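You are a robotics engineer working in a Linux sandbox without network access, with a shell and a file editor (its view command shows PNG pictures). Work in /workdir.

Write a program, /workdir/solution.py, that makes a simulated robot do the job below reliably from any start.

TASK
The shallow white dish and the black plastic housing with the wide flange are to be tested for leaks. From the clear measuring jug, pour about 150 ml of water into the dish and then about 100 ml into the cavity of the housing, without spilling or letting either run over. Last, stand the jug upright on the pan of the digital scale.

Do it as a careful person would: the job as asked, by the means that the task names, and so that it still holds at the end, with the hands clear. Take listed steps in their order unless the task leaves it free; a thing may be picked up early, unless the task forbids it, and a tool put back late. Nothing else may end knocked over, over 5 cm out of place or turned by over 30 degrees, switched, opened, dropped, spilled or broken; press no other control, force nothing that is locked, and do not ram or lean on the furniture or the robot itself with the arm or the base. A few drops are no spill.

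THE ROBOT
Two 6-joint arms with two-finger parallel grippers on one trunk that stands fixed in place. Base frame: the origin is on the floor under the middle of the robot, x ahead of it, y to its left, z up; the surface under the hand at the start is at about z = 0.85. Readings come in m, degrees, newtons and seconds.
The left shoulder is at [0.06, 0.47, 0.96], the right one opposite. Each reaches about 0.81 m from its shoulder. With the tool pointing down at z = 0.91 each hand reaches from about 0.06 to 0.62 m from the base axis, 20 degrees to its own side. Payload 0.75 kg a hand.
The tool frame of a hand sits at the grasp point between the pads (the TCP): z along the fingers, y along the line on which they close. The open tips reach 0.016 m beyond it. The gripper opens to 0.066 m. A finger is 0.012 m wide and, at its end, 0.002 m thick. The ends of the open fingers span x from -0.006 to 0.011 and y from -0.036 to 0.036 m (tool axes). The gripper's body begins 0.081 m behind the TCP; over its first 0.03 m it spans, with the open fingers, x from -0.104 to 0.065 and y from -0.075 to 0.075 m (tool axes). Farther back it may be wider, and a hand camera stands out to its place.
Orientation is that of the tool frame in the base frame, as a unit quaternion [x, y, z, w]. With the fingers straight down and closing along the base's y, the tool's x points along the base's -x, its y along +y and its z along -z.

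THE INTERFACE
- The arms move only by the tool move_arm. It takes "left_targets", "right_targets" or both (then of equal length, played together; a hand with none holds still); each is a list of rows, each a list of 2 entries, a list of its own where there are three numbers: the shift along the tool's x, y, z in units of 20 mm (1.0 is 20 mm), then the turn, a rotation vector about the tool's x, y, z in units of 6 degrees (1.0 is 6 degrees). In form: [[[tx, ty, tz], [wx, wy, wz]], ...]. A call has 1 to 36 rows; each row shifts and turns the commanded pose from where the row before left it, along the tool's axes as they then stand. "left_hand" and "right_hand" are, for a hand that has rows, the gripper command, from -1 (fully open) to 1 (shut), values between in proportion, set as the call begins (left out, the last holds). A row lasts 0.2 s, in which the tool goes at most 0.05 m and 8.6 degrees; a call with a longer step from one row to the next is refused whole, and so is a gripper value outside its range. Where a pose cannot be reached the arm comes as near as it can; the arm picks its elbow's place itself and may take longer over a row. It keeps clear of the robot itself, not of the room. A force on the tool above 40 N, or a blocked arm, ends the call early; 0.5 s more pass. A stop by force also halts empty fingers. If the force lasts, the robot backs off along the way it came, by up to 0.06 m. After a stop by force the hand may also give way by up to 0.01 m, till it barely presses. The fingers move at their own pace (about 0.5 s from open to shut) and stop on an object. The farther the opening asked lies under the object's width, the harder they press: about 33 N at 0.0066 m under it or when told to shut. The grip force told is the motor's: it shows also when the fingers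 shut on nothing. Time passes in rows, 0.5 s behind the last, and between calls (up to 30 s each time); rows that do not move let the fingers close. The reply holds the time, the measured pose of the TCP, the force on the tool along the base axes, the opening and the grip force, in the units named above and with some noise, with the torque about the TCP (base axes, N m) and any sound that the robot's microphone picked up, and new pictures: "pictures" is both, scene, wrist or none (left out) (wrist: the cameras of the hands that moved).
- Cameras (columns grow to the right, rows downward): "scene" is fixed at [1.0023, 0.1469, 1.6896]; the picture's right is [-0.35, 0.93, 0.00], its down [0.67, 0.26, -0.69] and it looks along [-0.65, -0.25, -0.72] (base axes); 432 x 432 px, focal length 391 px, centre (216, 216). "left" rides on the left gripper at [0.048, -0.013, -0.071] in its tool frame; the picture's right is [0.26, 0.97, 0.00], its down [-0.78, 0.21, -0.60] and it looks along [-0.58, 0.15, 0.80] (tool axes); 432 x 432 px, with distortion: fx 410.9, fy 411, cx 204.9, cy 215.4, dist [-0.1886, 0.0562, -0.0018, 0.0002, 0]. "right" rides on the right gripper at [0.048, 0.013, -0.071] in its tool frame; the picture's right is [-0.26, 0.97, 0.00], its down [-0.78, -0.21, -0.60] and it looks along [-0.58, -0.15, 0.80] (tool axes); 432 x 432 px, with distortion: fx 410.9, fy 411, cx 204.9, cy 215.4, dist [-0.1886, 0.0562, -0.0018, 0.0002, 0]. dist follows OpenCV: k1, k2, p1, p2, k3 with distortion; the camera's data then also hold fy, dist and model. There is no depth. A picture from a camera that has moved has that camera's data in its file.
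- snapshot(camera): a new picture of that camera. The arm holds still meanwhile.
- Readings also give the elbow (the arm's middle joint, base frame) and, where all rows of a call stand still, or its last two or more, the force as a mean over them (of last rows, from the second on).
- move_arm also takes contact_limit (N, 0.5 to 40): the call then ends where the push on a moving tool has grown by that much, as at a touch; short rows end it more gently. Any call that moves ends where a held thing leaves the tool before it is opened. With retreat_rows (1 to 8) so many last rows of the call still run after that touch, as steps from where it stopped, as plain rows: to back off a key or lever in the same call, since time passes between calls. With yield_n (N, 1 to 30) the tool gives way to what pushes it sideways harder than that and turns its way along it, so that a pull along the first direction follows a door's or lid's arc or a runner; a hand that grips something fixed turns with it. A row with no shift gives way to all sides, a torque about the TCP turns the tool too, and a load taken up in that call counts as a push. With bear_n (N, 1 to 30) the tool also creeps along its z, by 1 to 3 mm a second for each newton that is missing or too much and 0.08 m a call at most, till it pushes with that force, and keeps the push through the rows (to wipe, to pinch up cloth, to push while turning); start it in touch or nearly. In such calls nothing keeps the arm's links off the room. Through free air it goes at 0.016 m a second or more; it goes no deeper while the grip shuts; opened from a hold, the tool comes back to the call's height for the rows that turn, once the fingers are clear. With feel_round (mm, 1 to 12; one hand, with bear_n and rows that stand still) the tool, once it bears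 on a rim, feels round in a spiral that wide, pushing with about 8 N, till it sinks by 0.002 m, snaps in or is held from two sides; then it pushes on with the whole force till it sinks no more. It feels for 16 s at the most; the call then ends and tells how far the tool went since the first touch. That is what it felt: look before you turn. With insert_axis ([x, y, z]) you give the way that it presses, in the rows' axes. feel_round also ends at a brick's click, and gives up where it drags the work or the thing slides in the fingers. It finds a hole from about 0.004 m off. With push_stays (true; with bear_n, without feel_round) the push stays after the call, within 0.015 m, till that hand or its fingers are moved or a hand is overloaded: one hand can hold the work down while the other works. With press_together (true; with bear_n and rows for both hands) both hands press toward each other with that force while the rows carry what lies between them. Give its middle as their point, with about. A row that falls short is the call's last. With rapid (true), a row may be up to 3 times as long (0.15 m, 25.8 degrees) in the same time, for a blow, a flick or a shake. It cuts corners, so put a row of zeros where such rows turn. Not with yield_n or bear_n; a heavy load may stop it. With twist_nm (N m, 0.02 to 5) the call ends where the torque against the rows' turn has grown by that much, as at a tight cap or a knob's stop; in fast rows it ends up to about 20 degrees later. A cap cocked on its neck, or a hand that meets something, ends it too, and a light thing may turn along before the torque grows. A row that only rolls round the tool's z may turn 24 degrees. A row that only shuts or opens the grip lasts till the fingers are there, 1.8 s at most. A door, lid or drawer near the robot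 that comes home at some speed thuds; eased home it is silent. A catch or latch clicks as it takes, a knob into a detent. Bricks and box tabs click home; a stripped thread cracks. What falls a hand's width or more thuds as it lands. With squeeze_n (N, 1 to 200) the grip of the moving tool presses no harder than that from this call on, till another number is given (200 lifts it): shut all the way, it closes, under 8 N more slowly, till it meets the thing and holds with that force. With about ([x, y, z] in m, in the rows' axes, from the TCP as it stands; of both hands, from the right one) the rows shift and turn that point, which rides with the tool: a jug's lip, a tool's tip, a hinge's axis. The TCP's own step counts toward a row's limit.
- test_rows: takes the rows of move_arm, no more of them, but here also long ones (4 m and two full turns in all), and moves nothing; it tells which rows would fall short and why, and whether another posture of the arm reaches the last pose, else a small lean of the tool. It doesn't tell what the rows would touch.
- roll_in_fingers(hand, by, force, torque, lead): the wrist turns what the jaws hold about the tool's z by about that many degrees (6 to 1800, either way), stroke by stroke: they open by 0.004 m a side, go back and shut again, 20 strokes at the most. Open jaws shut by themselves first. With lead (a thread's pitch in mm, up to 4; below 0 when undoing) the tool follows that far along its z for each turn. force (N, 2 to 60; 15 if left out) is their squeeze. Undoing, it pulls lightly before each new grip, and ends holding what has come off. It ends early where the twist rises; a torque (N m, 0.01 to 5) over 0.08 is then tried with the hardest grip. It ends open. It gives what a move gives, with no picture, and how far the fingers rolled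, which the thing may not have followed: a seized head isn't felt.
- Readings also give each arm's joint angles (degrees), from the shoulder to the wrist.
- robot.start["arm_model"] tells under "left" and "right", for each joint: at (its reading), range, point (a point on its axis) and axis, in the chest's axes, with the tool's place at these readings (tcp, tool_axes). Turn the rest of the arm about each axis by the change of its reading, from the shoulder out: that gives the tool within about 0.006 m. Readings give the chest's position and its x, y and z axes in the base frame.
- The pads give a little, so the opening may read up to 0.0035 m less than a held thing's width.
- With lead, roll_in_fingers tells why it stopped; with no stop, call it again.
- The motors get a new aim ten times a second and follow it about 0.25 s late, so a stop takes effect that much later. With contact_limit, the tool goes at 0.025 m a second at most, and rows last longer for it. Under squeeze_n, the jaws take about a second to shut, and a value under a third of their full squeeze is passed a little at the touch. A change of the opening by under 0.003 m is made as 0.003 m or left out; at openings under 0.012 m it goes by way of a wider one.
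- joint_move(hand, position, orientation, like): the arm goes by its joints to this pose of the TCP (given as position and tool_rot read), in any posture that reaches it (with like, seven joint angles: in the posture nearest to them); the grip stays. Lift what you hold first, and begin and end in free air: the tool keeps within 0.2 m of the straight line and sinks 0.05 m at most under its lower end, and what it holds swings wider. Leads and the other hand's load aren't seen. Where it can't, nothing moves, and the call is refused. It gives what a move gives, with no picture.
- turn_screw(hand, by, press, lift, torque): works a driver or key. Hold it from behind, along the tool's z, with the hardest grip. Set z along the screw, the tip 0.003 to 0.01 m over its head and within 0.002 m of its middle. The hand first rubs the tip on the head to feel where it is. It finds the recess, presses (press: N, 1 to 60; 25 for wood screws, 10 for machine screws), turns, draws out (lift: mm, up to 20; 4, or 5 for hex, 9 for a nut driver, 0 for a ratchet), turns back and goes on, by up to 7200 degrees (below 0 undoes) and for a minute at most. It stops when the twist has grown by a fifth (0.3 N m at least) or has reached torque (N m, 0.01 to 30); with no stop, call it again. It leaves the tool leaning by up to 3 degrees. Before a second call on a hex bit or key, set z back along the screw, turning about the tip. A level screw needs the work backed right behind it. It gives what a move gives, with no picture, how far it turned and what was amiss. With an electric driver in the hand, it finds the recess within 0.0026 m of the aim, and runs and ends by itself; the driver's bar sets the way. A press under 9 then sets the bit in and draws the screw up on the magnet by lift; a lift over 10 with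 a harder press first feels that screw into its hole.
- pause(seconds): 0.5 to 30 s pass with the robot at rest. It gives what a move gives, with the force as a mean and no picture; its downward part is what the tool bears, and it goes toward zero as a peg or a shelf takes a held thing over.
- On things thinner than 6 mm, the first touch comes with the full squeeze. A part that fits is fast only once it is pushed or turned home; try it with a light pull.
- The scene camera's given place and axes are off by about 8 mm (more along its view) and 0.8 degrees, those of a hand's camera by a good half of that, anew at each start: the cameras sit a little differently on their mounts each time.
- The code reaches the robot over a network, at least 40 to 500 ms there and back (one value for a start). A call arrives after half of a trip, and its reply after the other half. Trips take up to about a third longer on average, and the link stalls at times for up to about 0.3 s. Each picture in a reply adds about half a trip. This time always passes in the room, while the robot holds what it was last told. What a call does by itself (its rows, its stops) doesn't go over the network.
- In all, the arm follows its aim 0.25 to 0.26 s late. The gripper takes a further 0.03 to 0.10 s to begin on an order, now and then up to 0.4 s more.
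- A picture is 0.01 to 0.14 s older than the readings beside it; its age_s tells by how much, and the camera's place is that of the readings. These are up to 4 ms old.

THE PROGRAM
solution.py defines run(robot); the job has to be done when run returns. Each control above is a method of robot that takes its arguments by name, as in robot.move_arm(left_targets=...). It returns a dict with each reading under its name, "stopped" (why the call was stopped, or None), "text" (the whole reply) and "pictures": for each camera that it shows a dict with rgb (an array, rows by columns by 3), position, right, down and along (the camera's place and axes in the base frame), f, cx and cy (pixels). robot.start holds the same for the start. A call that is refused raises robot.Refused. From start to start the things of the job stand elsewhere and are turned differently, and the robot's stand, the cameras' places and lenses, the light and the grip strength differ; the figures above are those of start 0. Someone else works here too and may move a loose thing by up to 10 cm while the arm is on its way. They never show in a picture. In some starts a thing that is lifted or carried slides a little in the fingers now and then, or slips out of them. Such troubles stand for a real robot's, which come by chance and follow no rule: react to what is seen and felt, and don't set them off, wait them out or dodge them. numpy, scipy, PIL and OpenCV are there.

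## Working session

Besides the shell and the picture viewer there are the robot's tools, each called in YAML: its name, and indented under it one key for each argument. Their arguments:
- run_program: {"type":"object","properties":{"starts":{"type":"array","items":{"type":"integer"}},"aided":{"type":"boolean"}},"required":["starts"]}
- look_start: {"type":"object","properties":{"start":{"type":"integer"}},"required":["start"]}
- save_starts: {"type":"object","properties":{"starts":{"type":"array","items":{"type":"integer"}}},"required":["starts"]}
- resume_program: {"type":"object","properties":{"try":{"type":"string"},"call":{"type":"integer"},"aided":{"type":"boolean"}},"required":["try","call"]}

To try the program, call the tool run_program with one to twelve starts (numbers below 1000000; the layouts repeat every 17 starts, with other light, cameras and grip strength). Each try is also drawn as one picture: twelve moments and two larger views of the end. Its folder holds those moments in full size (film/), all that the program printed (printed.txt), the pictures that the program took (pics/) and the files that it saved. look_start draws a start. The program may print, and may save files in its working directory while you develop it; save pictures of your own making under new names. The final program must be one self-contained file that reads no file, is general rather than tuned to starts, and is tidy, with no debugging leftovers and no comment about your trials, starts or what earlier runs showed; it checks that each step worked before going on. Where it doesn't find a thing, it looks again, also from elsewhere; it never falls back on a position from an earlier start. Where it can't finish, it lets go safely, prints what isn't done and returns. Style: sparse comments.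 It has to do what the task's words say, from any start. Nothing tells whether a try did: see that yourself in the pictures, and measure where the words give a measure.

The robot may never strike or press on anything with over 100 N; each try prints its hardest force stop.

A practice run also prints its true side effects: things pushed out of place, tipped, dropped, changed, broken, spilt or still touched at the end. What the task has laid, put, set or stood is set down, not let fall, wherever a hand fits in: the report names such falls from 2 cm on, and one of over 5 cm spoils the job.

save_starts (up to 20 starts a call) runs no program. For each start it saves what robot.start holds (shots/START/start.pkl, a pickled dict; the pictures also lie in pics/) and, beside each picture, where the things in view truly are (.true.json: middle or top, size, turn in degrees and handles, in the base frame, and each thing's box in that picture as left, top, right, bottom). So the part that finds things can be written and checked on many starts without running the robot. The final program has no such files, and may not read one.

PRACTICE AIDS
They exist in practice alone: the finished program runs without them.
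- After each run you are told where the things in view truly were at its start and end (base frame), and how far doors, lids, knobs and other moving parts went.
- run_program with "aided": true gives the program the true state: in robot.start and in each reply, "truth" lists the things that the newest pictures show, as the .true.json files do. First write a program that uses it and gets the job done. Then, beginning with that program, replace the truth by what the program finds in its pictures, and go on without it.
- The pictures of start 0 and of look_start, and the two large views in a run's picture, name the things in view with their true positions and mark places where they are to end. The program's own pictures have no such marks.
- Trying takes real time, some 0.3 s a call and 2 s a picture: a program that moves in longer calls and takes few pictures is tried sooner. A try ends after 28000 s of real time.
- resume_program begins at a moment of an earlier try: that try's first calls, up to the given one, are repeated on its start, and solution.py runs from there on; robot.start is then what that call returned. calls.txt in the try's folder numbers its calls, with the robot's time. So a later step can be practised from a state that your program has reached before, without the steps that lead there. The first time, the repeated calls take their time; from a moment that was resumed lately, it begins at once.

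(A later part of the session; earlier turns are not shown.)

```bash
cd /workdir && cat src/d_planning.py
```

```text
# ---------------------------------------------------------------- planning

JUG_HULL = np.vstack([circle(0.051, 0, 8), circle(0.055, 0.05, 8), circle(0.058, 0.1, 8),
                      circle(0.06, 0.144, 8), [LIP, [0, 0, 0], [0.1, 0, 0.03], [0.1, 0, 0.13]]])
# Balls (x, y, z, radius) that cover a hand, in tool axes.
HAND_HULL = np.array([[x, y * side, z, r] for side in (1, -1) for x, y, z, r in (
    (0, 0.026, 0.008, 0.008), (0, 0.035, -0.04, 0.016), (0.04, 0.03, -0.1, 0.026),
    (0, 0.055, -0.1, 0.022), (-0.078, 0.02, -0.1, 0.028))] + [[0, 0, -0.15, 0.045]])
LINK_RADII = np.r_[HAND_HULL[:, 3], 0.045, 0.04, 0.04, 0.04, 0.05, 0.05]
PLATE = 0.833
DISPLACED = 0.1
# Boxes (low corner, high corner): the robot's base plate, the bench and the rig at its back.
FURNITURE = np.array([[[-1, -1, 0], [0.21, 1, PLATE]], [[0.22, -1, 0], [2, 1, TABLE]],
                      [[-0.14, -0.04, 0], [-0.06, 0.04, 2]], [[0.6, -0.04, 0], [2, 1, 0.98]],
                      [[0.745, -1, 0], [2, 1, 0.95]], [[0.585, -0.7, 0], [0.75, -0.45, 2]],
                      [[0.64, -0.7, 1.14], [0.8, -0.25, 2]]])


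def arm_hull(side, q):
    elbow, wrist, tool = links(side, q)
    rest = [wrist + share * (elbow - wrist) for share in (0, 0.25, 0.5, 0.75, 1)]
    rest.append((elbow + SHOULDER[side]) / 2)
    return np.concatenate([apply(tool, HAND_HULL[:, :3]), np.stack(rest, -2)], -2)


class Room:
    """What an arm must keep clear of: furniture, drums (x, y, radius, top) and balls."""

    def __init__(self, side, drums, balls):
        self.side, self.drums, self.balls = side, drums, balls

    def gap(self, points, radii, wider):
        x, y, z = np.moveaxis(points.astype(np.float32), -1, 0)
        gaps = []
        for cx, cy, radius, top in self.drums:
            aside = np.hypot(x - cx, y - cy) - radius
            gaps.append(np.maximum(np.minimum(aside, np.maximum(aside - wider, radii + 0.015)), z - top))
        for low, high in FURNITURE:
            beyond = [np.maximum(a - v, v - b) for v, a, b in zip((x, y, z), low, high)]
            gaps.append(np.maximum(np.maximum(beyond[0], beyond[1]), beyond[2]))
        gaps += [np.sqrt((x - cx) ** 2 + (y - cy) ** 2 + (z - cz) ** 2) - radius - 0.02
                 for cx, cy, cz, radius in self.balls]
        return (np.min(gaps, 0) - radii).min(-1)

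    def safety(self, q, jug=None, wider=0.0):
        """1 with room to spare, under 0 where a posture is barred. Drums may have moved by wider."""
        gap = self.gap(arm_hull(self.side, np.nan_to_num(q)), LINK_RADII, wider)
        if jug is not None:
            gap = np.minimum(gap, self.gap(apply(jug, JUG_HULL), 0.0, wider))
        return np.minimum(np.minimum(leeway(q) / 15, gap / 0.03), 1)

    def safety_along(self, tools, jug=None, wider=0.0):
        """The same for runs of tool poses, which must not make a joint jump."""
        q = joints(self.side, tools)
        jumps = np.nan_to_num(np.abs(np.diff(q, axis=-2, prepend=q[..., :1, :]))).max(-1)
        return np.minimum(self.safety(q, jug, wider), (60 - jumps) / 15)


def bezier(corners, share):
    s = share[:, None]
    return np.hstack([(1 - s) ** 3, 3 * s * (1 - s) ** 2, 3 * s * s * (1 - s), s ** 3]) @ corners


def route(start, goals, spread, safety):
    """Corners of a smooth, safe and short curve from start to one of the goals, or None."""
    random, share = np.random.default_rng(0), np.linspace(0, 1, 31)
    best, lowest = None, np.inf
    for goal in goals:
        straight = centre = np.linspace(start, goal, 4)
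        for width in (0, 1.0, 0.7, 0.4):
            corners = np.repeat(centre[None], 80 if width else 1, 0)
            corners[1:, 1:3] += random.normal(size=corners[1:, 1:3].shape) * spread * width
            safe = safety(bezier(corners, share))
            lack = np.minimum(safe[0, [0, -1]] - 0.25, 0)
            floor = 0.15 + np.minimum(lack[0] * (1 - share / 0.4), lack[1] * (1 - (1 - share) / 0.4)).clip(None, 0)
            detour = norm((corners - straight) / spread, axis=(1, 2))
            cost = np.mean((1 - safe) ** 2, 1) + 0.02 * detour + 5 * np.maximum(floor - safe, 0).max(1)
            index = np.argmin(cost)
            centre = corners[index]
            total = cost[index] + 0.03 * norm((goal - start) / spread)
            if np.all(safe[index] > floor) and total < lowest:
                best, lowest = centre, total
            if np.mean((1 - safe[index]) ** 2) < 0.03 and np.all(safe[index] > floor):
                break
    return best


def paced(poses_at, speed, turning):
    """Poses along a curve, a row apart, that start and end gently."""
    share = np.linspace(0, 1, 101)
    poses = poses_at(share)
    steps = inv(poses[:-1]) @ poses[1:]
    rows = np.maximum(norm(steps[:, :3, 3], axis=1) / speed,
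                      np.degrees(norm(turn_of(steps[:, :3, :3]), axis=1)) / turning)
    rows = np.r_[0, np.cumsum(rows + 1e-6)]
    count = int(rows[-1]) + 4
    ramp = np.minimum(np.minimum(np.arange(1, count + 1), np.arange(count, 0, -1)), 4)
    return poses_at(np.interp(np.cumsum(ramp) / ramp.sum() * rows[-1], rows, share))


def jug_at(state):
    """Jug poses from x and y of the rim's middle, the foot's lowest z, yaw, roll and tilt."""
    x, y, low, yaw, roll, tilt = np.moveaxis(state, -1, 0)
    rotation = rot_z(yaw) @ rot_x(roll) @ rot_y(-tilt)
    top = rotation @ RIM
    dip = 0.051 * norm(rotation[..., 2, :2], axis=-1)
    return frame(rotation, np.stack([x - top[..., 0], y - top[..., 1], low + dip], -1))


def state_of(jug):
    yaw, roll, pitch = Rotation.from_matrix(jug[:3, :3]).as_euler("ZXY", degrees=True)
    return np.r_[apply(jug, RIM)[:2], jug[2, 3] - 0.051 * norm(jug[2, :2]), yaw, roll, -pitch]


def rim_grip(around, lean):
    """The tool in the jug's axes as it pinches the wall beside the handle, leaning toward the spout."""
    side = np.sign(around)
    rotation = rot_z(around) @ rot_y(4.3) @ rot_x(-side * lean) @ rot_z(-90 * side) @ DOWN
    middle = rot_z(around) @ [0.0568, 0, 0.123]
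    return frame(rotation, middle + (0.022 / np.cos(np.radians(lean)) - 0.016) * rotation[:, 2])


def aimed(side, eye, target, roll):
    """Tool poses that put the hand's camera at eye, looking at target."""
    along = unit(target - eye)
    down = unit([0, 0, 1] - along * along[..., 2:])
    axes = np.stack([np.cross(down, along), down, along], -1)
    return frame(axes @ rot_z(roll), eye) @ inv(CAMERA[side])


def in_sight(lens, tools, points, balls):
    """For each tool pose, the share of the points that its camera sees past the fingers and the balls."""
    cameras = tools @ CAMERA[lens.camera]
    row, col, _ = lens.pixels(lens.project(apply(inv(cameras), points)))
    shown = np.clip(cv2.distanceTransform(lens.free, cv2.DIST_L2, 3)[row, col] / 35, 0, 1)
    eyes = cameras[:, None, :3, 3]
    rays = points - eyes
    for *centre, radius in balls:
        share = np.clip(np.sum((centre - eyes) * rays, -1) / np.sum(rays ** 2, -1), 0, 1)
        shown *= norm(eyes + share[..., None] * rays - centre, axis=-1) > radius
    return shown.mean(1)


def levelled(fit):
    """The fitted pose, turned about the hand till the thing stands upright."""
    if fit.view.camera == "scene":
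        eye, middle = fit.view.pose[:3, 3], fit.pose[:3, 3]
        return frame(rot_z(heading(fit.pose[:3, 0])), eye + (middle - eye) * (eye[2] - TABLE) / (eye - middle)[2])
    hand = (fit.view.pose @ inv(CAMERA[fit.view.camera]))[:3, 3]
    return frame(turn(np.cross(fit.pose[:3, 2], [0, 0, 1])), hand) @ shifted(fit.pose, -hand)


# ---------------------------------------------------------------- pouring

# Millilitres that stay in the jug at a tilt, in degrees.
TILTS = np.array([45, 50, 55.5, 58.5, 61.5, 64.5, 67.5, 70.5, 73.5, 76.5, 79.5, 82.5])
KEPT = np.array([665, 550, 418, 347, 281, 219, 164, 116, 74, 40, 15, 2])


def tilt_for(volume):
    return np.interp(-volume, -KEPT, TILTS)


@dataclass
class Vessel:
    """A thing to pour into: the lip stays lead short of its mouth, the jug's wall clear above its top."""
    kind: Kind
    amount: float
    lead: float
    overhang: float
    clear: float
    leeway: float

    def poses(self, place, course, tilts, toward_arm=np.zeros(3)):
        tilts = np.asarray(tilts, float)
        sin, cos = np.sin(np.radians(tilts)), np.cos(np.radians(tilts))
        dip = np.maximum(LIP[2] * cos - 0.02 * sin, 0.01) * np.minimum(self.overhang / (LIP[2] * sin), 1)
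        lip = (place[:3, 3] - self.lead * toward(course) + self.leeway * toward_arm
               + np.multiply.outer(self.kind.top + self.clear + dip, [0, 0, 1]))
        rotation = rot_z(course + 180) @ rot_y(-tilts)
        return frame(rotation, lip - rotation @ LIP)


VESSELS = (Vessel(DISH, 150, 0.025, 0.2, 0.028, 0.015), Vessel(HOUSING, 100, 0.02, 0.075, 0.012, 0.0))
```

```bash
cd /workdir && cat src/e_job.py
```

```text
# ---------------------------------------------------------------- the job

BENCH = frame(origin=[0.485, -0.06, TABLE])
STAND = np.array([0.115, 0, PLATE])
UP = np.array([0, 0, 1.0])
OTHER = {"left": "right", "right": "left"}
HOLDS = list(itertools.product(OTHER, (-42, 42), (0, 15, 25, 35)))
COMFORTABLE = 0.45
CLOSE_ENOUGH = 9


def rest_pose(side):
    return frame(DOWN, [0.27, 0.9 * SHOULDER[side][1], 1.15])


def grip_of(hold):
    return rim_grip(*hold[1:])


class Job:
    def __init__(self, robot):
        self.robot = robot
        self.arms = {side: Arm(robot, side) for side in OTHER}
        self.lenses = {side: View(robot.start["pictures"][side], side) for side in OTHER}
        self.places = {}
        self.drift = np.zeros(3)
        self.hold = self.grip = self.volume = None
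        self.posts = {}
        self.first_picture = View(robot.start["pictures"]["scene"], "scene")

    @property
    def holder(self):
        return self.arms[self.hold[0]]

    @property
    def observer(self):
        return self.arms[OTHER[self.hold[0]]]

    # ------------------------------------------------------------ moving

    def balls(self, side):
        arm = self.arms[side]
        return list(np.c_[arm_hull(side, np.nan_to_num(joints(side, arm.aim))), LINK_RADII])

    def room(self, side, bare=False):
        """What that arm must avoid; bare leaves out the jug and the other arm."""
        drums = [(*pose[:2, 3], kind.radius, pose[2, 3] + kind.top)
                 for kind, pose in self.places.items() if not (bare and kind is JUG)]
        if len(self.places) + bool(self.hold) < 4 and not bare:
            drums.append((*BENCH[:2, 3], 0.65, TABLE + JUG.top))
        balls = [] if bare else self.balls(OTHER[side])
        if self.hold and self.hold[0] != side and not bare:
            balls += [(*apply(self.holder.aim @ inv(self.grip), z * UP), 0.075) for z in (0.04, 0.11)]
        return Room(side, drums, balls)

    def travel(self, arm, goal):
        if np.all(np.less(distance(arm.aim, goal), (0.001, 0.3))):
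            return
        room, start = self.room(arm.side), joints(arm.side, arm.aim)
        corners = route(start, [joints(arm.side, goal)], np.array([15, 20, 20, 20, 20, 20.0]),
                        lambda q: room.safety(q, wider=DISPLACED))
        if corners is None:
            raise Setback(f"no free way for the {arm.side} arm")
        arm.follow(paced(lambda share: links(arm.side, bezier(corners, share))[2], 0.045, 8),
                   **{arm.side + "_hand": -1})

    def rest(self, arm):
        self.travel(arm, rest_pose(arm.side))

    def carry(self, goal):
        arm, grip = self.holder, self.grip
        start, end = state_of(arm.aim @ inv(grip)), state_of(goal)
        end[3] = start[3] + wrap(end[3] - start[3])
        other_way = end - [0, 0, 0, 360 * np.sign(end[3] - start[3]), 0, 0]
        steepest = max(start[5], end[5], 25)

        def safety(states):
            jugs = jug_at(states)
            return np.minimum(room.safety_along(jugs @ grip, jugs, DISPLACED),
                              (steepest + 2 - np.abs(states[..., 5])) / 2)

        for make_way in (False, True):
            if make_way:
                self.rest(self.observer)
            room = self.room(arm.side)
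            corners = route(start, [end, other_way], np.array([0.08, 0.08, 0.05, 30, 1e-3, 10]), safety)
            if corners is not None and (make_way or safety(bezier(corners, np.linspace(0, 1, 25))).min() > 0.1):
                break
        if corners is None:
            raise Setback("no free way for the jug")
        arm.follow(paced(lambda share: jug_at(bezier(corners, share)) @ grip, 0.028, 7))
        self.check_grip()

    def check_grip(self):
        if not 0.0012 < self.holder.width < 0.009:
            raise Setback("the jug is not between the fingers")

    # ------------------------------------------------------------ looking

    def view(self, camera):
        return View(self.robot.snapshot(camera=camera)["pictures"][camera], camera)

    def vantages(self, side, points, elevations, aways, wish=None):
        """Tool poses, best first and unlike each other, from which that hand's camera sees the points."""
        middle = (points.min(0) + points.max(0)) / 2
        cells = grid(range(0, 360, 15), elevations, aways, range(0, 360, 20))
        ways = (rot_z(cells[:, 0]) @ rot_y(-cells[:, 1]))[..., 0]
        tools = aimed(side, middle + cells[:, 2:3] * ways, middle, cells[:, 3])
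        q = joints(side, tools)
        safety = self.room(side).safety(q)
        if not np.any(safety > 0.3):
            return []
        cells, ways, tools, q, safety = (a[safety > 0.3] for a in (cells, ways, tools, q, safety))
        scores = (4 * in_sight(self.lenses[side], tools, points, self.balls(OTHER[side])) + 0.5 * safety
                  - np.abs(cells[:, 1] - elevations[0]) / 60 - 3 * np.abs(cells[:, 2] - aways[0])
                  - np.abs(q - joints(side, self.arms[side].aim)).max(1) / 500)
        if wish:
            scores += wish(ways)
        return list(tools[peaks(scores, ways, 3, 0.3)])

    def look(self, side, tool):
        self.travel(self.arms[side], tool)
        return self.view(side)

    def seen_from_above(self, kind, guess, half):
        """Fits of a thing in the scene picture that are worth a closer look, as poses with their quality."""
        fits = search(self.view("scene"), kind, shifted(guess, self.drift), (*half, 0))
        return [(shifted(levelled(fit), -self.drift), fit.quality) for fit in fits if fit.quality > 0.6 * kind.sure]

    def seen_by_hand(self, kind, spot, sides):
        """A thing near a spot as a free hand's camera sees it, or None."""
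        guess = frame(origin=spot)
        for side in sides:
            points = spot + np.vstack([circle(0.06, 0, 8), circle(kind.radius, kind.top, 12)])
            for tool in self.vantages(side, points, (60, 50, 70), (0.35, 0.41))[:2]:
                fit = search(self.look(side, tool), kind, guess, (0.15, 0.15, 0.03))[0]
                if fit.quality > kind.sure:
                    place = levelled(fit)
                    place[2, 3] = spot[2]
                    return place
        return None

    def survey(self):
        for kind in (JUG, SCALE, DISH, HOUSING):
            fit = search(self.first_picture, kind, BENCH, (0.215, 0.56, 0))[0]
            if fit.quality > kind.sure:
                self.places[kind] = levelled(fit)
        for kind in (JUG, SCALE, DISH, HOUSING):
            if kind not in self.places:
                self.find(kind)

    def find(self, kind):
        """Look where the thing was, then where the scene picture hints, then all over the bench."""
        free = [side for side in OTHER if not self.hold or side != self.hold[0]]
        last = [self.places[kind][:3, 3]] if kind in self.places else []

        def spots():
            yield from last
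            yield from (pose[:3, 3] for pose, _ in self.seen_from_above(kind, BENCH, (0.215, 0.56)))
            yield from (np.array([x, y, TABLE]) for x in (0.38, 0.56) for y in (-0.42, -0.21, 0, 0.21, 0.4))

        if kind is not JUG:
            for pose, quality in self.seen_from_above(kind, BENCH, (0.215, 0.56))[:1]:
                if quality > kind.sure:
                    self.places[kind] = pose
                    return
        for spot in spots():
            side = min(free, key=lambda side: norm(spot - SHOULDER[side]))
            if not self.hold:
                self.make_way(OTHER[side], spot)
            place = self.seen_by_hand(kind, spot, [side])
            if place is not None:
                self.places[kind] = place
                return
        raise Failure(f"the {kind.name} was not found")

    def make_way(self, side, spot):
        if min(norm(ball[:2] - spot[:2]) for ball in self.balls(side)) < 0.35:
            self.rest(self.arms[side])

    # ------------------------------------------------------------ taking and leaving the jug

    def ease_standing(self, hold, jugs):
        """How well that hold takes or leaves a jug that stands at these poses."""
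        room, grip = self.room(hold[0], bare=True), grip_of(hold)
        return np.minimum(room.safety(joints(hold[0], jugs @ grip)),
                          room.safety(joints(hold[0], shifted(jugs, 0.065 * UP) @ grip), shifted(jugs, 0.065 * UP)))

    def best_standing(self, spot, holds):
        """The turn of the jug on a spot that suits all these holds, and how well it does."""
        jugs = frame(rot_z(np.arange(0, 360, 10.0)), spot)
        ease = np.min([self.ease_standing(hold, jugs) for hold in holds], 0)
        turning = 0 if not self.hold else np.abs(wrap(np.arange(0, 360, 10) - state_of(self.jug())[3]))
        index = np.argmax(ease - turning / 1000)
        return ease[index], jugs[index]

    def jug(self):
        return self.holder.pose @ inv(self.grip)

    def take_up(self, merit):
        """Get the jug into the hand and grip that suit best what comes next."""
        if self.hold and merit(self.hold) > COMFORTABLE:
            return
        worth = {hold: min(merit(hold), 0.75) - 0.008 * hold[2] for hold in HOLDS}
        best = max(worth, key=worth.get)
        if merit(best) < 0:
            raise Failure("the place is out of reach")
        for _ in range(7):
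            if self.hold:
                if merit(self.hold) > COMFORTABLE or worth[self.hold] > worth[best] - 0.15:
                    return
                self.set_down(self.best_standing(STAND, [self.hold, best])[1])
            ease = {hold: self.ease_standing(hold, self.places[JUG]) for hold in HOLDS}
            usable = [hold for hold in HOLDS if ease[hold] > 0.25]
            if not usable:
                raise Failure("the jug is out of reach")
            self.pick(max(usable, key=lambda hold: max(worth[hold], -0.3) + 0.3 * ease[hold] - 0.002 * hold[2]))
        raise Setback("no suitable grip on the jug")

    def sight_jug(self, hold):
        """Look at the standing jug from close by, with the hand turned as it will grip."""
        side, known = hold[0], self.places[JUG]
        shifts = grid(around(0.14, 0.02), around(0.14, 0.02), (0.09, 0.11, 0.14))
        tools = shifted(known @ grip_of(hold), shifts)
        scores = (in_sight(self.lenses[side], tools, apply(known, RIM_LINE[::3]), []) - norm(shifts, axis=1)
                  + 3 * np.minimum(self.room(side).safety(joints(side, tools)) - 0.4, 0))
        for tool in tools[peaks(scores, shifts, 2, 0.06)]:
            rim = search(self.look(side, tool), JUG, known, (0.07, 0.07, 0.025))[0]
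            if rim.quality > JUG.sure:
                whole = fit_water(rim, 0.002)
                self.places[JUG] = levelled(whole if whole.support.min() > 0.4 else rim)
                return True
        return False

    def pick(self, hold):
        """Take the jug by its rim. Comes back empty-handed if the jug stands elsewhere than thought."""
        arm, grip = self.arms[hold[0]], grip_of(hold)
        self.make_way(OTHER[arm.side], self.places[JUG][:3, 3])
        for glance in range(2):
            thought = self.places[JUG]
            if not self.sight_jug(hold):
                return self.find(JUG)
            standing = self.places[JUG]
            shift, angle = distance(standing, thought)
            if shift > 0.05 or angle > 25:
                return
            above = shifted(standing @ grip, 0.075 * UP)
            self.travel(arm, above)
            arm.settle(above, 0.004, 2.0, 1)
            if glance and shift < 0.01:
                break
            below = search(self.view(arm.side), JUG, standing, (0.01, 0.01, 0.01), 1, range(1))[0]
            if below.support[0] > 0.5 and norm(apply(below.pose, RIM) - apply(standing, RIM)) < 0.025:
                break
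        else:
            return
        self.align_scene(standing)
        arm.line(arm.aim @ inv(arm.pose) @ standing @ grip, 0.015)
        arm.settle(standing @ grip, 0.004, 2.0, 1)
        arm.grip(0.0)
        self.hold, self.grip = hold, grip
        del self.places[JUG]
        self.check_grip()
        arm.line(shifted(arm.aim, 0.065 * UP), 0.012)
        self.check_grip()

    def align_scene(self, standing):
        """Learn from the standing jug how far the scene camera's places lie off the arm's."""
        surface = PLATE if standing[0, 3] < 0.21 else TABLE
        guess = shifted(standing, (surface - standing[2, 3]) * UP)
        fit = search(self.view("scene"), JUG, guess, (0.04, 0.04, 0), 1, range(-16, 17, 8))[0]
        if fit.quality > 0.55:
            eye, rim = fit.view.pose[:3, 3], apply(fit.pose, RIM)
            drift = eye + (rim - eye) * (eye[2] - surface - RIM[2]) / (eye - rim)[2] - apply(guess, RIM)
            for kind in (DISH, HOUSING, SCALE):
                self.places[kind] = shifted(self.places[kind], self.drift - drift)
            self.drift = drift

    def lower(self, standing):
        """Let the held jug down till the surface bears it."""
        arm = self.holder
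        arm.settle(shifted(standing, 0.028 * UP) @ self.grip, 0.004, 1.5, 1)
        arm.line(shifted(arm.aim, -0.01 * UP), 0.006)
        for _ in range(7):
            before = arm.pose[2, 3]
            arm.line(shifted(arm.aim, -0.007 * UP), 0.004)
            if before - arm.pose[2, 3] < 0.003 and self.jug()[2, 3] < standing[2, 3] + 0.022:
                return
        raise Setback("the jug did not come to rest")

    def release(self, height):
        arm, left = self.holder, self.jug()
        arm.grip(0.066)
        self.hold = None
        self.places[JUG] = frame(rot_z(heading(left[:3, 0])), [*left[:2, 3], height])
        arm.line(shifted(arm.pose, 0.09 * UP))

    def set_down(self, standing):
        self.make_way(self.observer.side, standing[:3, 3])
        self.carry(shifted(standing, 0.045 * UP))
        self.lower(standing)
        self.release(standing[2, 3])

    # ------------------------------------------------------------ measuring and pouring

    def measure(self):
        """Hold the jug upright before the other hand's camera and read the water level."""
        arm, side = self.holder, self.observer.side
        inward = heading(STAND - SHOULDER[arm.side])
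        shown = frame(rot_z(inward + 180 - self.hold[1]), STAND + 0.045 * UP)
        if self.posts.get(self.hold):
            self.travel(self.observer, self.posts[self.hold][0])
        self.carry(shown)
        arm.settle(shown @ self.grip, 0.004, 1.5, 1)
        if self.hold not in self.posts:
            points = apply(shown, np.vstack([circle(0.05, 0, 8), circle(0.07, RIM[2], 12)]))
            self.posts[self.hold] = self.vantages(side, points, (50, 57), (0.32, 0.36),
                                                  lambda ways: 3 * ways @ toward(inward))
        for tool in self.posts[self.hold]:
            rim = search(self.look(side, tool), JUG, self.jug(), (0.045, 0.045, 0.03), 2, range(-24, 25, 8))[0]
            fit = fit_water(rim, 0.08)
            if fit.support[0] > 0.55 and fit.support[2] > 0.5:
                self.volume = volume_at(fit.shape[0])
                return self.volume
        raise Setback("the water level could not be read")

    def pour_plan(self, vessel, hold):
        """The best course (the way that the spout points) for that hold, and its merit."""
        side, grip, place = hold[0], grip_of(hold), self.places[vessel.kind]
        volume = self.volume or 350
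        tilts = np.linspace(tilt_for(volume) - 10, tilt_for(volume - vessel.amount) + 5, 7)
        courses = np.arange(0, 360, 10.0)
        jugs = np.array([self.pour_poses(vessel, side, course, tilts) for course in courses])
        safety = self.room(side, bare=True).safety_along(jugs @ grip, shifted(jugs, 0.02 * UP))
        swing = np.nan_to_num(np.ptp(joints(side, jugs @ grip), axis=1).max(1))
        merit = safety.min(1) - np.maximum(swing - 40, 0) / 200
        if vessel.kind is HOUSING:
            watched_from = heading(SHOULDER[OTHER[side]] - place[:3, 3])
            merit -= np.maximum(np.abs(wrap(courses + 65 * np.sign(hold[1]) - watched_from)) - 15, 0) / 120
        index = np.argmax(merit + 0.3 * safety.mean(1))
        return merit[index], courses[index]

    def pour_poses(self, vessel, side, course, tilts):
        place = self.places[vessel.kind]
        return vessel.poses(place, course, tilts, unit((SHOULDER[side] - place[:3, 3]) * [1, 1, 0]))

    def sight_dish(self):
        """Where the dish stands now."""
        known = self.places[DISH]
        for pose, quality in self.seen_from_above(DISH, known, (0.13, 0.13))[:1]:
            if quality > 0.45 and distance(pose, known)[0] < 0.012:
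                return known
            if quality > DISH.sure:
                return pose
        place = self.seen_by_hand(DISH, known[:3, 3], [self.observer.side])
        if place is None:
            raise Setback("the dish was lost from sight")
        return known if distance(place, known)[0] < 0.035 else place

    def sight_housing(self):
        """Where the housing stands as seen from the held jug's lip."""
        known, jug, side = self.places[HOUSING], self.jug(), self.observer.side
        points = np.vstack([apply(jug, RIM_LINE[::4]), apply(known, circle(0.066, 0.076, 12))])
        tools = self.vantages(side, points, (50, 42, 58), (0.34, 0.4, 0.46),
                              lambda ways: 3 * np.minimum(ways @ jug[:3, 2], 0.6))
        for tool in tools:
            view = self.look(side, tool)
            housing = search(view, HOUSING, known, (0.14, 0.14, 0.03))[0]
            rim = search(view, JUG, jug, (0.055, 0.055, 0.04), 3, range(-16, 17, 8))[0]
            if housing.quality > HOUSING.sure and rim.quality > 0.5:
                eye, seen, felt = view.pose[:3, 3], apply(rim.pose, LIP), apply(jug, LIP)
                straighten = turn(np.cross(unit(seen - eye), unit(felt - eye)))
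                mouth = felt + straighten @ (apply(housing.pose, FLANGE[:3, 3]) - seen)
                return frame(known[:3, :3], mouth - FLANGE[:3, 3])
        raise Setback("the jug's lip and the housing were not seen together")

    def pour(self, vessel, course, tilt):
        """Bring the lip over the vessel, tip the jug to that tilt, let it run out and tip it back."""
        arm, kind = self.holder, vessel.kind
        hover = tilt_for(self.volume) - 8

        def jugs(tilts):
            return self.pour_poses(vessel, arm.side, course, tilts)

        planned = self.places[kind]
        waiting = shifted(jugs(hover), 0.03 * (kind is HOUSING) * UP)
        self.carry(waiting)
        arm.settle(waiting @ self.grip, 0.004, 1.5, 1)
        for _ in range(3):
            before = self.places[kind]
            self.places[kind] = self.sight_dish() if kind is DISH else self.sight_housing()
            if distance(self.places[kind], planned)[0] > 0.05:
                raise Setback(f"the {kind.name} has been moved")
            arm.line(arm.aim @ inv(arm.pose) @ jugs(hover) @ self.grip, 0.01, 3.0)
            if distance(self.places[kind], before)[0] < 0.02:
                break
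        arm.settle(jugs(hover) @ self.grip, 0.002, 1.0, 2)
        self.check_grip()
        lead = arm.aim @ inv(arm.pose)
        try:
            arm.follow(lead @ jugs(np.r_[np.arange(hover, tilt, 0.45), [tilt] * 15]) @ self.grip)
        finally:
            back = state_of(arm.aim @ inv(self.grip))[5]
            arm.follow(lead @ jugs(np.r_[np.arange(min(back, tilt), hover, -2.0), [hover] * 2]) @ self.grip)

    def fill(self, vessel):
        """Pour in steps that stop short of the amount, reading the level after each."""
        left = None
        tilt = course = taken = None
        for _ in range(12):
            try:
                if tilt is None:
                    self.take_up(lambda hold: self.pour_plan(vessel, hold)[0])
                volume = self.measure()
                left = volume - vessel.amount if left is None else left
                if volume < left + CLOSE_ENOUGH:
                    print(f"{vessel.kind.name}: {left + vessel.amount - volume:.0f} ml")
                    return
                missing = tilt_for(left) - tilt_for(volume)
                if tilt is None:
                    course = self.pour_plan(vessel, self.hold)[1]
                    tilt = tilt_for(left) - 1.5
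                else:
                    tilt += (0.95 if volume < taken - 8 else 0.8) * missing
                taken = volume
                self.pour(vessel, course, tilt)
            except Setback as setback:
                print(f"again: {setback}")
                tilt = None
                self.recover()
                self.find(vessel.kind)
        raise Failure("too many attempts")

    def recover(self):
        """Bring the jug back upright over the stand, or the empty hands up."""
        if self.hold and not 0.0012 < self.holder.width < 0.009:
            left = self.jug()
            self.release(PLATE if left[0, 3] < 0.21 else TABLE)
        if self.hold:
            self.holder.line(shifted(self.holder.aim, 0.02 * UP), 0.01)
            self.make_way(self.observer.side, STAND)
            self.carry(shifted(self.best_standing(STAND, [self.hold])[1], 0.045 * UP))

    def stand_on_scale(self):
        for _ in range(5):
            try:
                pan = apply(self.places[SCALE], PAN)
                self.take_up(lambda hold: self.best_standing(pan, [hold])[0])
                pan = apply(self.places[SCALE], PAN)
                arm = self.holder
                self.set_down(self.best_standing(pan, [self.hold])[1])
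                self.rest(arm)
                if self.on_pan():
                    return
                raise Setback("the jug was not seen on the pan")
            except Setback as setback:
                print(f"again: {setback}")
                self.recover()
        raise Failure("too many attempts")

    def on_pan(self):
        scale, jug, view = self.places[SCALE], self.places[JUG], self.view("scene")
        rim = search(view, JUG, shifted(jug, self.drift), (0.04, 0.04, 0), 1, range(-16, 17, 8))[0]
        eye, top = view.pose[:3, 3], apply(rim.pose, RIM)
        top = eye + (top - eye) * (eye[2] - jug[2, 3] - RIM[2]) / (eye - top)[2] - self.drift
        return rim.quality > 0.45 and np.abs(apply(inv(scale), top) - PAN)[:2].max() < 0.035

    def give_up(self):
        for step in (self.recover, lambda: self.hold and self.set_down(self.best_standing(STAND, [self.hold])[1]),
                     lambda: self.hold or [self.rest(arm) for arm in self.arms.values()]):
            try:
                step()
            except (Failure, self.robot.Refused) as failure:
                print(f"while letting go: {failure}")


def run(robot):
    job = Job(robot)
    steps = [("finding the things", job.survey),
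             ("pouring into the dish", lambda: job.fill(VESSELS[0])),
             ("pouring into the housing", lambda: job.fill(VESSELS[1])),
             ("standing the jug on the scale", job.stand_on_scale)]
    for index, (_, step) in enumerate(steps):
        try:
            step()
        except (Failure, robot.Refused) as failure:
            job.give_up()
            print(f"Not done ({failure}): " + ", ".join(name for name, _ in steps[index:]))
            return
    print("Done.")
```

```bash
cd /workdir && cat dev/log.py dev/lib.py dev/build.sh dev/fake.py; ls runs; ls runs/009_start12 runs/009_start12/pics | head -120
```

```text
# ---- dev logging
import pickle
np.set_printoptions(precision=1, suppress=True, linewidth=220)
DBG=open('dbg.txt','w'); EV=[]; ST=dict(n=0,t=0,truth=None,job=None,pic=None)
def dbg(*a): print('%3d %5.1f'%(ST['n'],ST['t']),*a,file=DBG,flush=True)
def tr(name):
    T=ST['truth']
    if not T: return None
    if isinstance(T,dict): T=T['things']
    T=[x for x in T if x['name']==name]; return T[0] if T else None
def true_jug():
    t=tr('measuring jug')
    if t is None: return None
    c=np.array(t['centre']); h=np.array(t['handles'][0])-c; yaw=t['yaw']; tilt=t['tilt']
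    if tilt>15:
        fine=np.degrees(np.arcsin(h[2]/0.0804))-5.7
        if tilt>50: fine=np.degrees(np.arctan2(h[2],np.hypot(h[0],h[1])))-5.7
        R=rot_z(yaw)@rot_y(-tilt)
    else: R=rot_z(yaw)
    return frame(R,c+R@[-0.015,0,-0.072]),tilt
class Proxy:
    def __init__(s,r): s.r=r; s.start=r.start; s.Refused=r.Refused; ST['truth']=r.start.get('truth')
    def __getattr__(s,k):
        def f(**kw):
            r=getattr(s.r,k)(**kw); ST['n']+=1; ST['t']=r.get('time_s',ST['t']); ST['truth']=r.get('truth',ST['truth']); j=ST['job']
            EV.append(dict(n=ST['n'],call=k,t=ST['t'],truth=ST['truth'],hold=j.hold,grip=j.grip,read={x:r[x] for x in r if x.startswith(('left','right'))},aim={h:a.aim.copy() for h,a in j.arms.items()}))
            if r.get('stopped'): dbg('STOPPED',r['stopped'],r['text'][-400:])
            snd=[l for l in r.get('text','').splitlines() if 'sound' in l.lower() or 'heard' in l.lower()]
            if snd: dbg('SOUND',snd)
            return r
        return f
_search=search
def search(view,kind,guess,half,count=3,yaws=None):
    F=_search(view,kind,guess,half,count,yaws); f=F[0]
    EV.append(dict(n=ST['n'],call='search',cam=view.camera,kind=kind.name,guess=guess,half=half,count=count,yaws=yaws,pose=f.pose,q=f.quality))
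    dbg('   search',view.camera,kind.name,'q',[round(float(x.quality),2) for x in F],'seen %.2f'%f.seen[0],'off',(apply(f.pose,[0,0,kind.top])-apply(guess,[0,0,kind.top]))*1000,'rot',np.degrees(turn_of(guess[:3,:3].T@f.pose[:3,:3])))
    return F
_fit_water=fit_water
def fit_water(rim,sd):
    f=_fit_water(rim,sd); dbg('   water V %.1f'%volume_at(f.shape[0]),'slope',np.degrees(f.shape[1:3]),'sup',np.round(f.support*100)); return f
def status(j):
    if not j.hold: return ''
    J=j.jug(); T=true_jug(); s='read tilt %.1f w %.4f'%(angle_between(J[:3,2],UP),j.holder.width)
    if T: s+=' | true tilt %d yawerr %.0f liperr %s footerr %s'%(T[1],wrap(heading(T[0][:3,0])-heading(J[:3,0])),(apply(T[0],LIP)-apply(J,LIP))*1000,(T[0][:3,3]-J[:3,3])*1000)
    return s
def hook(name,fmt):
    f=getattr(Job,name)
    def g(self,*a,**k):
        try: r=f(self,*a,**k)
        except Failure as e: dbg(name,'FAILED',e); raise
        dbg(name,fmt(self,a,r)); return r
    setattr(Job,name,g)
def err_place(j,kind,pose):
    t=tr({'dish':'weighing dish','housing':'plastic housing','scale':'digital scale','jug':'measuring jug'}[kind.name])
    if t is None: return ''
    return (pose[:2,3]-(np.array(t['centre'])+rot_z(t['yaw'])@{'jug':[-0.015,0,0],'housing':[0.010,-0.002,0]}.get(kind.name,[0,0,0]))[:2])*1000
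hook('survey',lambda j,a,r:[(k.name,err_place(j,k,p)) for k,p in j.places.items()])
hook('find',lambda j,a,r:(a[0].name,err_place(j,a[0],j.places[a[0]])))
hook('sight_jug',lambda j,a,r:(r,err_place(j,JUG,j.places[JUG]),'z %.1f'%(1000*j.places[JUG][2,3])))
hook('align_scene',lambda j,a,r:(j.drift*1000,[(k.name,err_place(j,k,p)) for k,p in j.places.items()]))
hook('pick',lambda j,a,r:'%s %s'%(a[0],status(j)))
hook('measure',lambda j,a,r:'V=%s %s'%(np.round(r,1),status(j)))
hook('sight_dish',lambda j,a,r:'%s %s'%(err_place(j,DISH,r),status(j)))
hook('sight_housing',lambda j,a,r:'%s z %.0f %s'%(err_place(j,HOUSING,r),1000*(r[2,3]-TABLE),status(j)))
hook('pour',lambda j,a,r:'course %d tilt %.1f'%(a[1],a[2]))
hook('lower',lambda j,a,r:'foot %.1f %s'%(1000*(j.jug()[2,3]-a[0][2,3]),status(j)))
hook('release',lambda j,a,r:err_place(j,JUG,j.places[JUG]))
hook('on_pan',lambda j,a,r:r)
_follow=Arm.follow
def follow(self,poses,**k):
    poses=list(poses); z0=self.pose[2,3]; dz=poses[-1][2,3]-self.aim[2,3]; _follow(self,poses,**k); j=ST['job']
    if j.hold and j.hold[0]==self.side:
        if len(poses)>15 and np.allclose(poses[-1],poses[-10]):
            T=true_jug(); v=''
            if T:
                K=min((DISH,HOUSING),key=lambda K:norm(j.places[K][:2,3]-T[0][:2,3])); d=np.r_[-err_place(j,K,T[0]@frame(origin=LIP)),0] if len(err_place(j,K,T[0])) else np.zeros(3)
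                v='mouth ahead/left %s lipz %.0f'%((d@rot_z(heading(-T[0][:3,0])))[:2],1000*(apply(T[0],LIP)[2]-TABLE))
            dbg('  TOP',status(j),v,'q',joints(self.side,self.pose))
        elif -0.012<dz<-0.005 and len(poses)<5: dbg('   down %.1f of %.1f foot %.1f'%(1000*(z0-self.pose[2,3]),-1000*dz,1000*j.jug()[2,3]),(tr('measuring jug') or {}).get('foot_top_z',''))
Arm.follow=follow
_init=Job.__init__
def init(self,robot): _init(self,robot); ST['job']=self
Job.__init__=init
_run=run
def run(robot):
    try: _run(Proxy(robot))
    finally: pickle.dump(EV,open('log.pkl','wb'))
import sys,glob,json,time,pickle
sys.path.insert(0,'/workdir/dev')
for f in ('a_geometry','b_vision','b2_things'): exec(compile(open(f'/workdir/src/{f}.py').read(),f,'exec'))
np.set_printoptions(precision=4,suppress=True,linewidth=200)
def load(path):
    j=json.load(open(path+'.json')); j['rgb']=cv2.imread(path+'.png')[...,::-1]; return j
def vw(path,shrink=1):
    p=load(path); v=View(p,path.split('_')[-1],shrink); v.rgb=p['rgb']; return v
def draw(v,S,model,k=2,crop=None,label=''):
    if S is not None: v=S.view
    im=v.picture['rgb'][...,::-1].astype(np.float32); lo,hi=np.percentile(im,[1,92]); im=np.clip((im-lo)/(hi-lo)*220+15,0,255).astype(np.uint8)
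    im=cv2.resize(im,None,fx=k,fy=k,interpolation=cv2.INTER_CUBIC); kk=k*432/v.gray.shape[0]
    if S is not None:
        U=[]
        for C in model(apply(inv(S.pose),v.pose[:3,3]),*S.shape):
            uv,_,tr,vis,off=match(v,C,inv(v.pose)@S.pose,2.5); P=v.project(apply(inv(v.pose)@S.pose,C.points)); U.append(P)
            for p,t,o in zip(P,tr,off):
                if np.abs(p).max()<2000: cv2.circle(im,tuple(int(round(((c+.5)*kk-.5)*16)) for c in p),14,(0,255,0) if t>0.3 and abs(o)<1.1 else (0,0,255),-1,cv2.LINE_AA,4)
        if crop:
            U=np.vstack(U); c=((U.min(0)+U.max(0))/2*kk).astype(int).clip(crop//2,im.shape[0]-crop//2); im=im[c[1]-crop//2:c[1]+crop//2,c[0]-crop//2:c[0]+crop//2].copy()
    elif crop: im=cv2.resize(im,(crop,crop))
    cv2.putText(im,label,(4,16),0,0.55,(0,255,255),1,cv2.LINE_AA); return im
def tile(ims,cols,out='/tmp/a.png'):
    ims=list(ims)
    while len(ims)%cols: ims.append(np.zeros_like(ims[0]))
    cv2.imwrite(out,np.vstack([np.hstack(ims[i:i+cols]) for i in range(0,len(ims),cols)]))
NAMES={'jug':'measuring jug','dish':'weighing dish','housing':'plastic housing','scale':'digital scale'}
def truth_of(things,name):
    t=[x for x in things if x['name']==NAMES[name]]
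    if not t: return None
    t=t[0]; R=rot_z(t['yaw']); c=np.array(t['centre'],float); c[2]=t['foot_top_z'][0]
    return frame(R@rot_z(42*(name=='housing')),c+R@{'jug':[-0.015,0,0],'housing':[0.010,-0.002,0]}.get(name,[0,0,0]))
def start_truth(n): return list({x['name']:x for c in ('left','right','scene') for x in json.load(open(f'/workdir/shots/{n}/pics/000_{c}.true.json'))['things']}.values())
#!/bin/bash
cd /workdir; cat src/a_geometry.py src/b_vision.py src/b2_things.py src/c_arms.py src/d_planning.py src/e_job.py "$@" > solution.py
# kinematic dry run with truth-based sightings
import pickle,json,sys,time,os,builtins
exec(open('/workdir/dev/lib.py').read())
for f in ('c_arms','d_planning','e_job'): exec(compile(open(f'/workdir/src/{f}.py').read(),f,'exec'))
class Fake:
    class Refused(Exception): pass
    def __init__(s,n,seed=0,move=0):
        s.start=pickle.load(open(f'/workdir/shots/{n}/start.pkl','rb')); T=start_truth(n); s.rng=np.random.default_rng(seed)
        s.P={K:truth_of(T,K.name) for K in (JUG,DISH,HOUSING,SCALE)}; s.t=0; s.held=None; s.pics=0; s.V=330; s.got={DISH:0,HOUSING:0}; s.calls=0; s.worst=9
        s.T={h:frame(Rotation.from_quat(s.start[h+'_tool_rot']).as_matrix(),s.start[h+'_position']) for h in('left','right')}
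        s.w={'left':.066,'right':.066}; s.press=0; s.err=s.rng.normal(2,1.5); s.log=[]
    def reply(s):
        r=dict(stopped=None,text='',time_s=s.t,pictures=s.start['pictures']); s.calls+=1
        for h,T in s.T.items():
            T=shifted(T,s.press*UP) if s.held and s.held[0]==h else T
            r.update({h+'_tool_rot':Rotation.from_matrix(T[:3,:3]).as_quat(),h+'_position':T[:3,3],h+'_gripper_width':s.w[h],h+'_force':[0,0,0],h+'_grip_force':0})
        return r
    def snapshot(s,camera):
        s.t+=0.5; s.pics+=1; r=s.reply(); p=dict(s.start['pictures'][camera])
        if camera!='scene':
            C=s.T[camera]@CAMERA[camera]; p.update(position=C[:3,3],right=C[:3,0],down=C[:3,1],along=C[:3,2])
        r['pictures']={camera:p}; return r
    def pause(s,seconds): s.t+=seconds+0.4; return s.reply()
    def move_arm(s,**k):
        for h in s.T:
            if h+'_hand' in k:
                if k[h+'_hand']>0.9: s.held=(h,inv(s.T[h])@s.P[JUG]); s.w[h]=0.003
                else:
                    s.w[h]=0.033*(1-k[h+'_hand'])
                    if s.held and s.held[0]==h: s.held=None; s.press=0
            rows=k.get(h+'_targets',[]); assert len(rows)<=36
            for t,w in rows:
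                assert norm(t)<=2.5 and norm(w)*6<=8.6,(t,w)
                s.T[h]=s.T[h]@frame(turn(np.radians(w)*6),np.array(t)*0.02); s.t+=0.2
                q=joints(h,s.T[h])
                if not (np.all(q>=LOWEST) and np.all(q<=HIGHEST)): print('LIMIT',h,q)
                if s.held and s.held[0]==h:
                    J=s.T[h]@s.held[1]; x,y=J[:2,3]; floor=PLATE if x<0.21 else 0.868 if norm(J[:2,3]-s.P[SCALE][:2,3])<0.1 else TABLE
                    s.press=max(0,floor-J[2,3]); s.P[JUG]=J=shifted(J,s.press*UP)
                    keep=np.interp(angle_between(J[:3,2],UP)-s.err,TILTS,KEPT)
                    if keep<s.V:
                        K=min(s.got,key=lambda K:norm(apply(J,LIP)[:2]-s.P[K][:2,3])); s.got[K]+=s.V-keep; s.V=keep
                        if norm(apply(J,LIP)[:2]-s.P[K][:2,3])>0.045: print('SPILL')
        s.t+=0.9; return s.reply()
def search(view,kind,guess,half,count=3,yaws=None):
    P=F.P[kind]; pts=apply(inv(view.pose)@P,circle(min(kind.radius,0.09) if kind is not JUG else 0.06,kind.top if kind is not HOUSING else 0.076,24)); seen=(view.pixels(view.project(pts))[2]&(pts[:,2]>0)).mean()
    ok=np.all(np.abs(P[:2,3]-guess[:2,3])<np.array(half[:2])+0.01) and seen>0.2
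    return [Sighting(view,P.copy() if ok else guess,np.zeros(0),np.array([0.9 if ok else 0.2]),np.array([seen]))]
def fit_water(rim,sd):
    lv=np.linspace(0.003,0.1,200); return Sighting(rim.view,rim.pose,np.array([np.interp(F.V,volume_at(lv),lv),0,0]),np.array([rim.support[0],1,1,1]),np.ones(4))
def wrapm(name,fmt):
    f=getattr(Job,name)
    def g(self,*a,**k):
        r=f(self,*a,**k); F.log.append(fmt(self,a,r)); return r
    setattr(Job,name,g)
wrapm('pick',lambda j,a,r:'pick(%s%d/%d)'%(a[0][0][0],*a[0][1:]))
wrapm('pour',lambda j,a,r:'pour(c%d m%.2f)'%(a[1],j.pour_plan(a[0],j.hold)[0]) if not any(l.startswith('pour(c%d'%a[1]) for l in F.log) else 'p')
wrapm('set_down',lambda j,a,r:'down')
_route=route
def route(start,goals,spread,safety):
    c=_route(start,goals,spread,safety)
    if c is None: F.log.append('NOROUTE')
    else:
        m=safety(bezier(c,np.linspace(0,1,50))).min()
        if m<0.2: F.log.append('[%s %.2f@%d]'%('carry' if spread[0]<1 else 'trav',m,2*np.argmin(safety(bezier(c,np.linspace(0,1,50))))))
    return c
if __name__=='__main__':
    for n in sys.argv[1:]:
        F=Fake(n,int(n)); t=time.time(); out=[]; print=lambda *a:out.append(' '.join(map(str,a))); run(F); print=builtins.print
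        print(n,' '.join(F.log),'|',' '.join(dict.fromkeys(out)),'| t %.0f pics %d calls %d cpu %.0f'%(F.t,F.pics,F.calls,time.time()-t),flush=True)
002_start0
003_start9
004_start5
005_start5
006_start5
007_start13
007_start5
007_start9
008_start12
008_start5
009_start12
009_start5
runs/009_start12:
calls.txt
dbg.txt
film
film.png
log.pkl
pics
printed.txt
solution.py

runs/009_start12/pics:
000_left.json
000_left.png
000_right.json
000_right.png
000_scene.json
000_scene.png
003_right.json
003_right.png
006_right.json
006_right.png
007_scene.json
007_scene.png
018_left.json
018_left.png
022_scene.json
022_scene.png
032_left.json
032_left.png
036_scene.json
036_scene.png
048_left.json
048_left.png
050_left.json
050_left.png
054_scene.json
054_scene.png
065_left.json
065_left.png
067_left.json
067_left.png
070_left.json
070_left.png
074_scene.json
074_scene.png
086_left.json
086_left.png
090_scene.json
090_scene.png
101_left.json
101_left.png
104_scene.json
104_scene.png
112_left.json
112_left.png
125_scene.json
125_scene.png
136_scene.json
136_scene.png
148_scene.json
148_scene.png
160_scene.json
160_scene.png
170_left.json
170_left.png
173_left.json
173_left.png
174_scene.json
174_scene.png
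183_right.json
183_right.png
187_right.json
187_right.png
191_right.json
191_right.png
194_right.json
194_right.png
204_right.json
204_right.png
209_right.json
209_right.png
220_right.json
220_right.png
225_right.json
225_right.png
235_right.json
235_right.png
239_right.json
239_right.png
243_right.json
243_right.png
252_right.json
252_right.png
263_scene.json
263_scene.png
```

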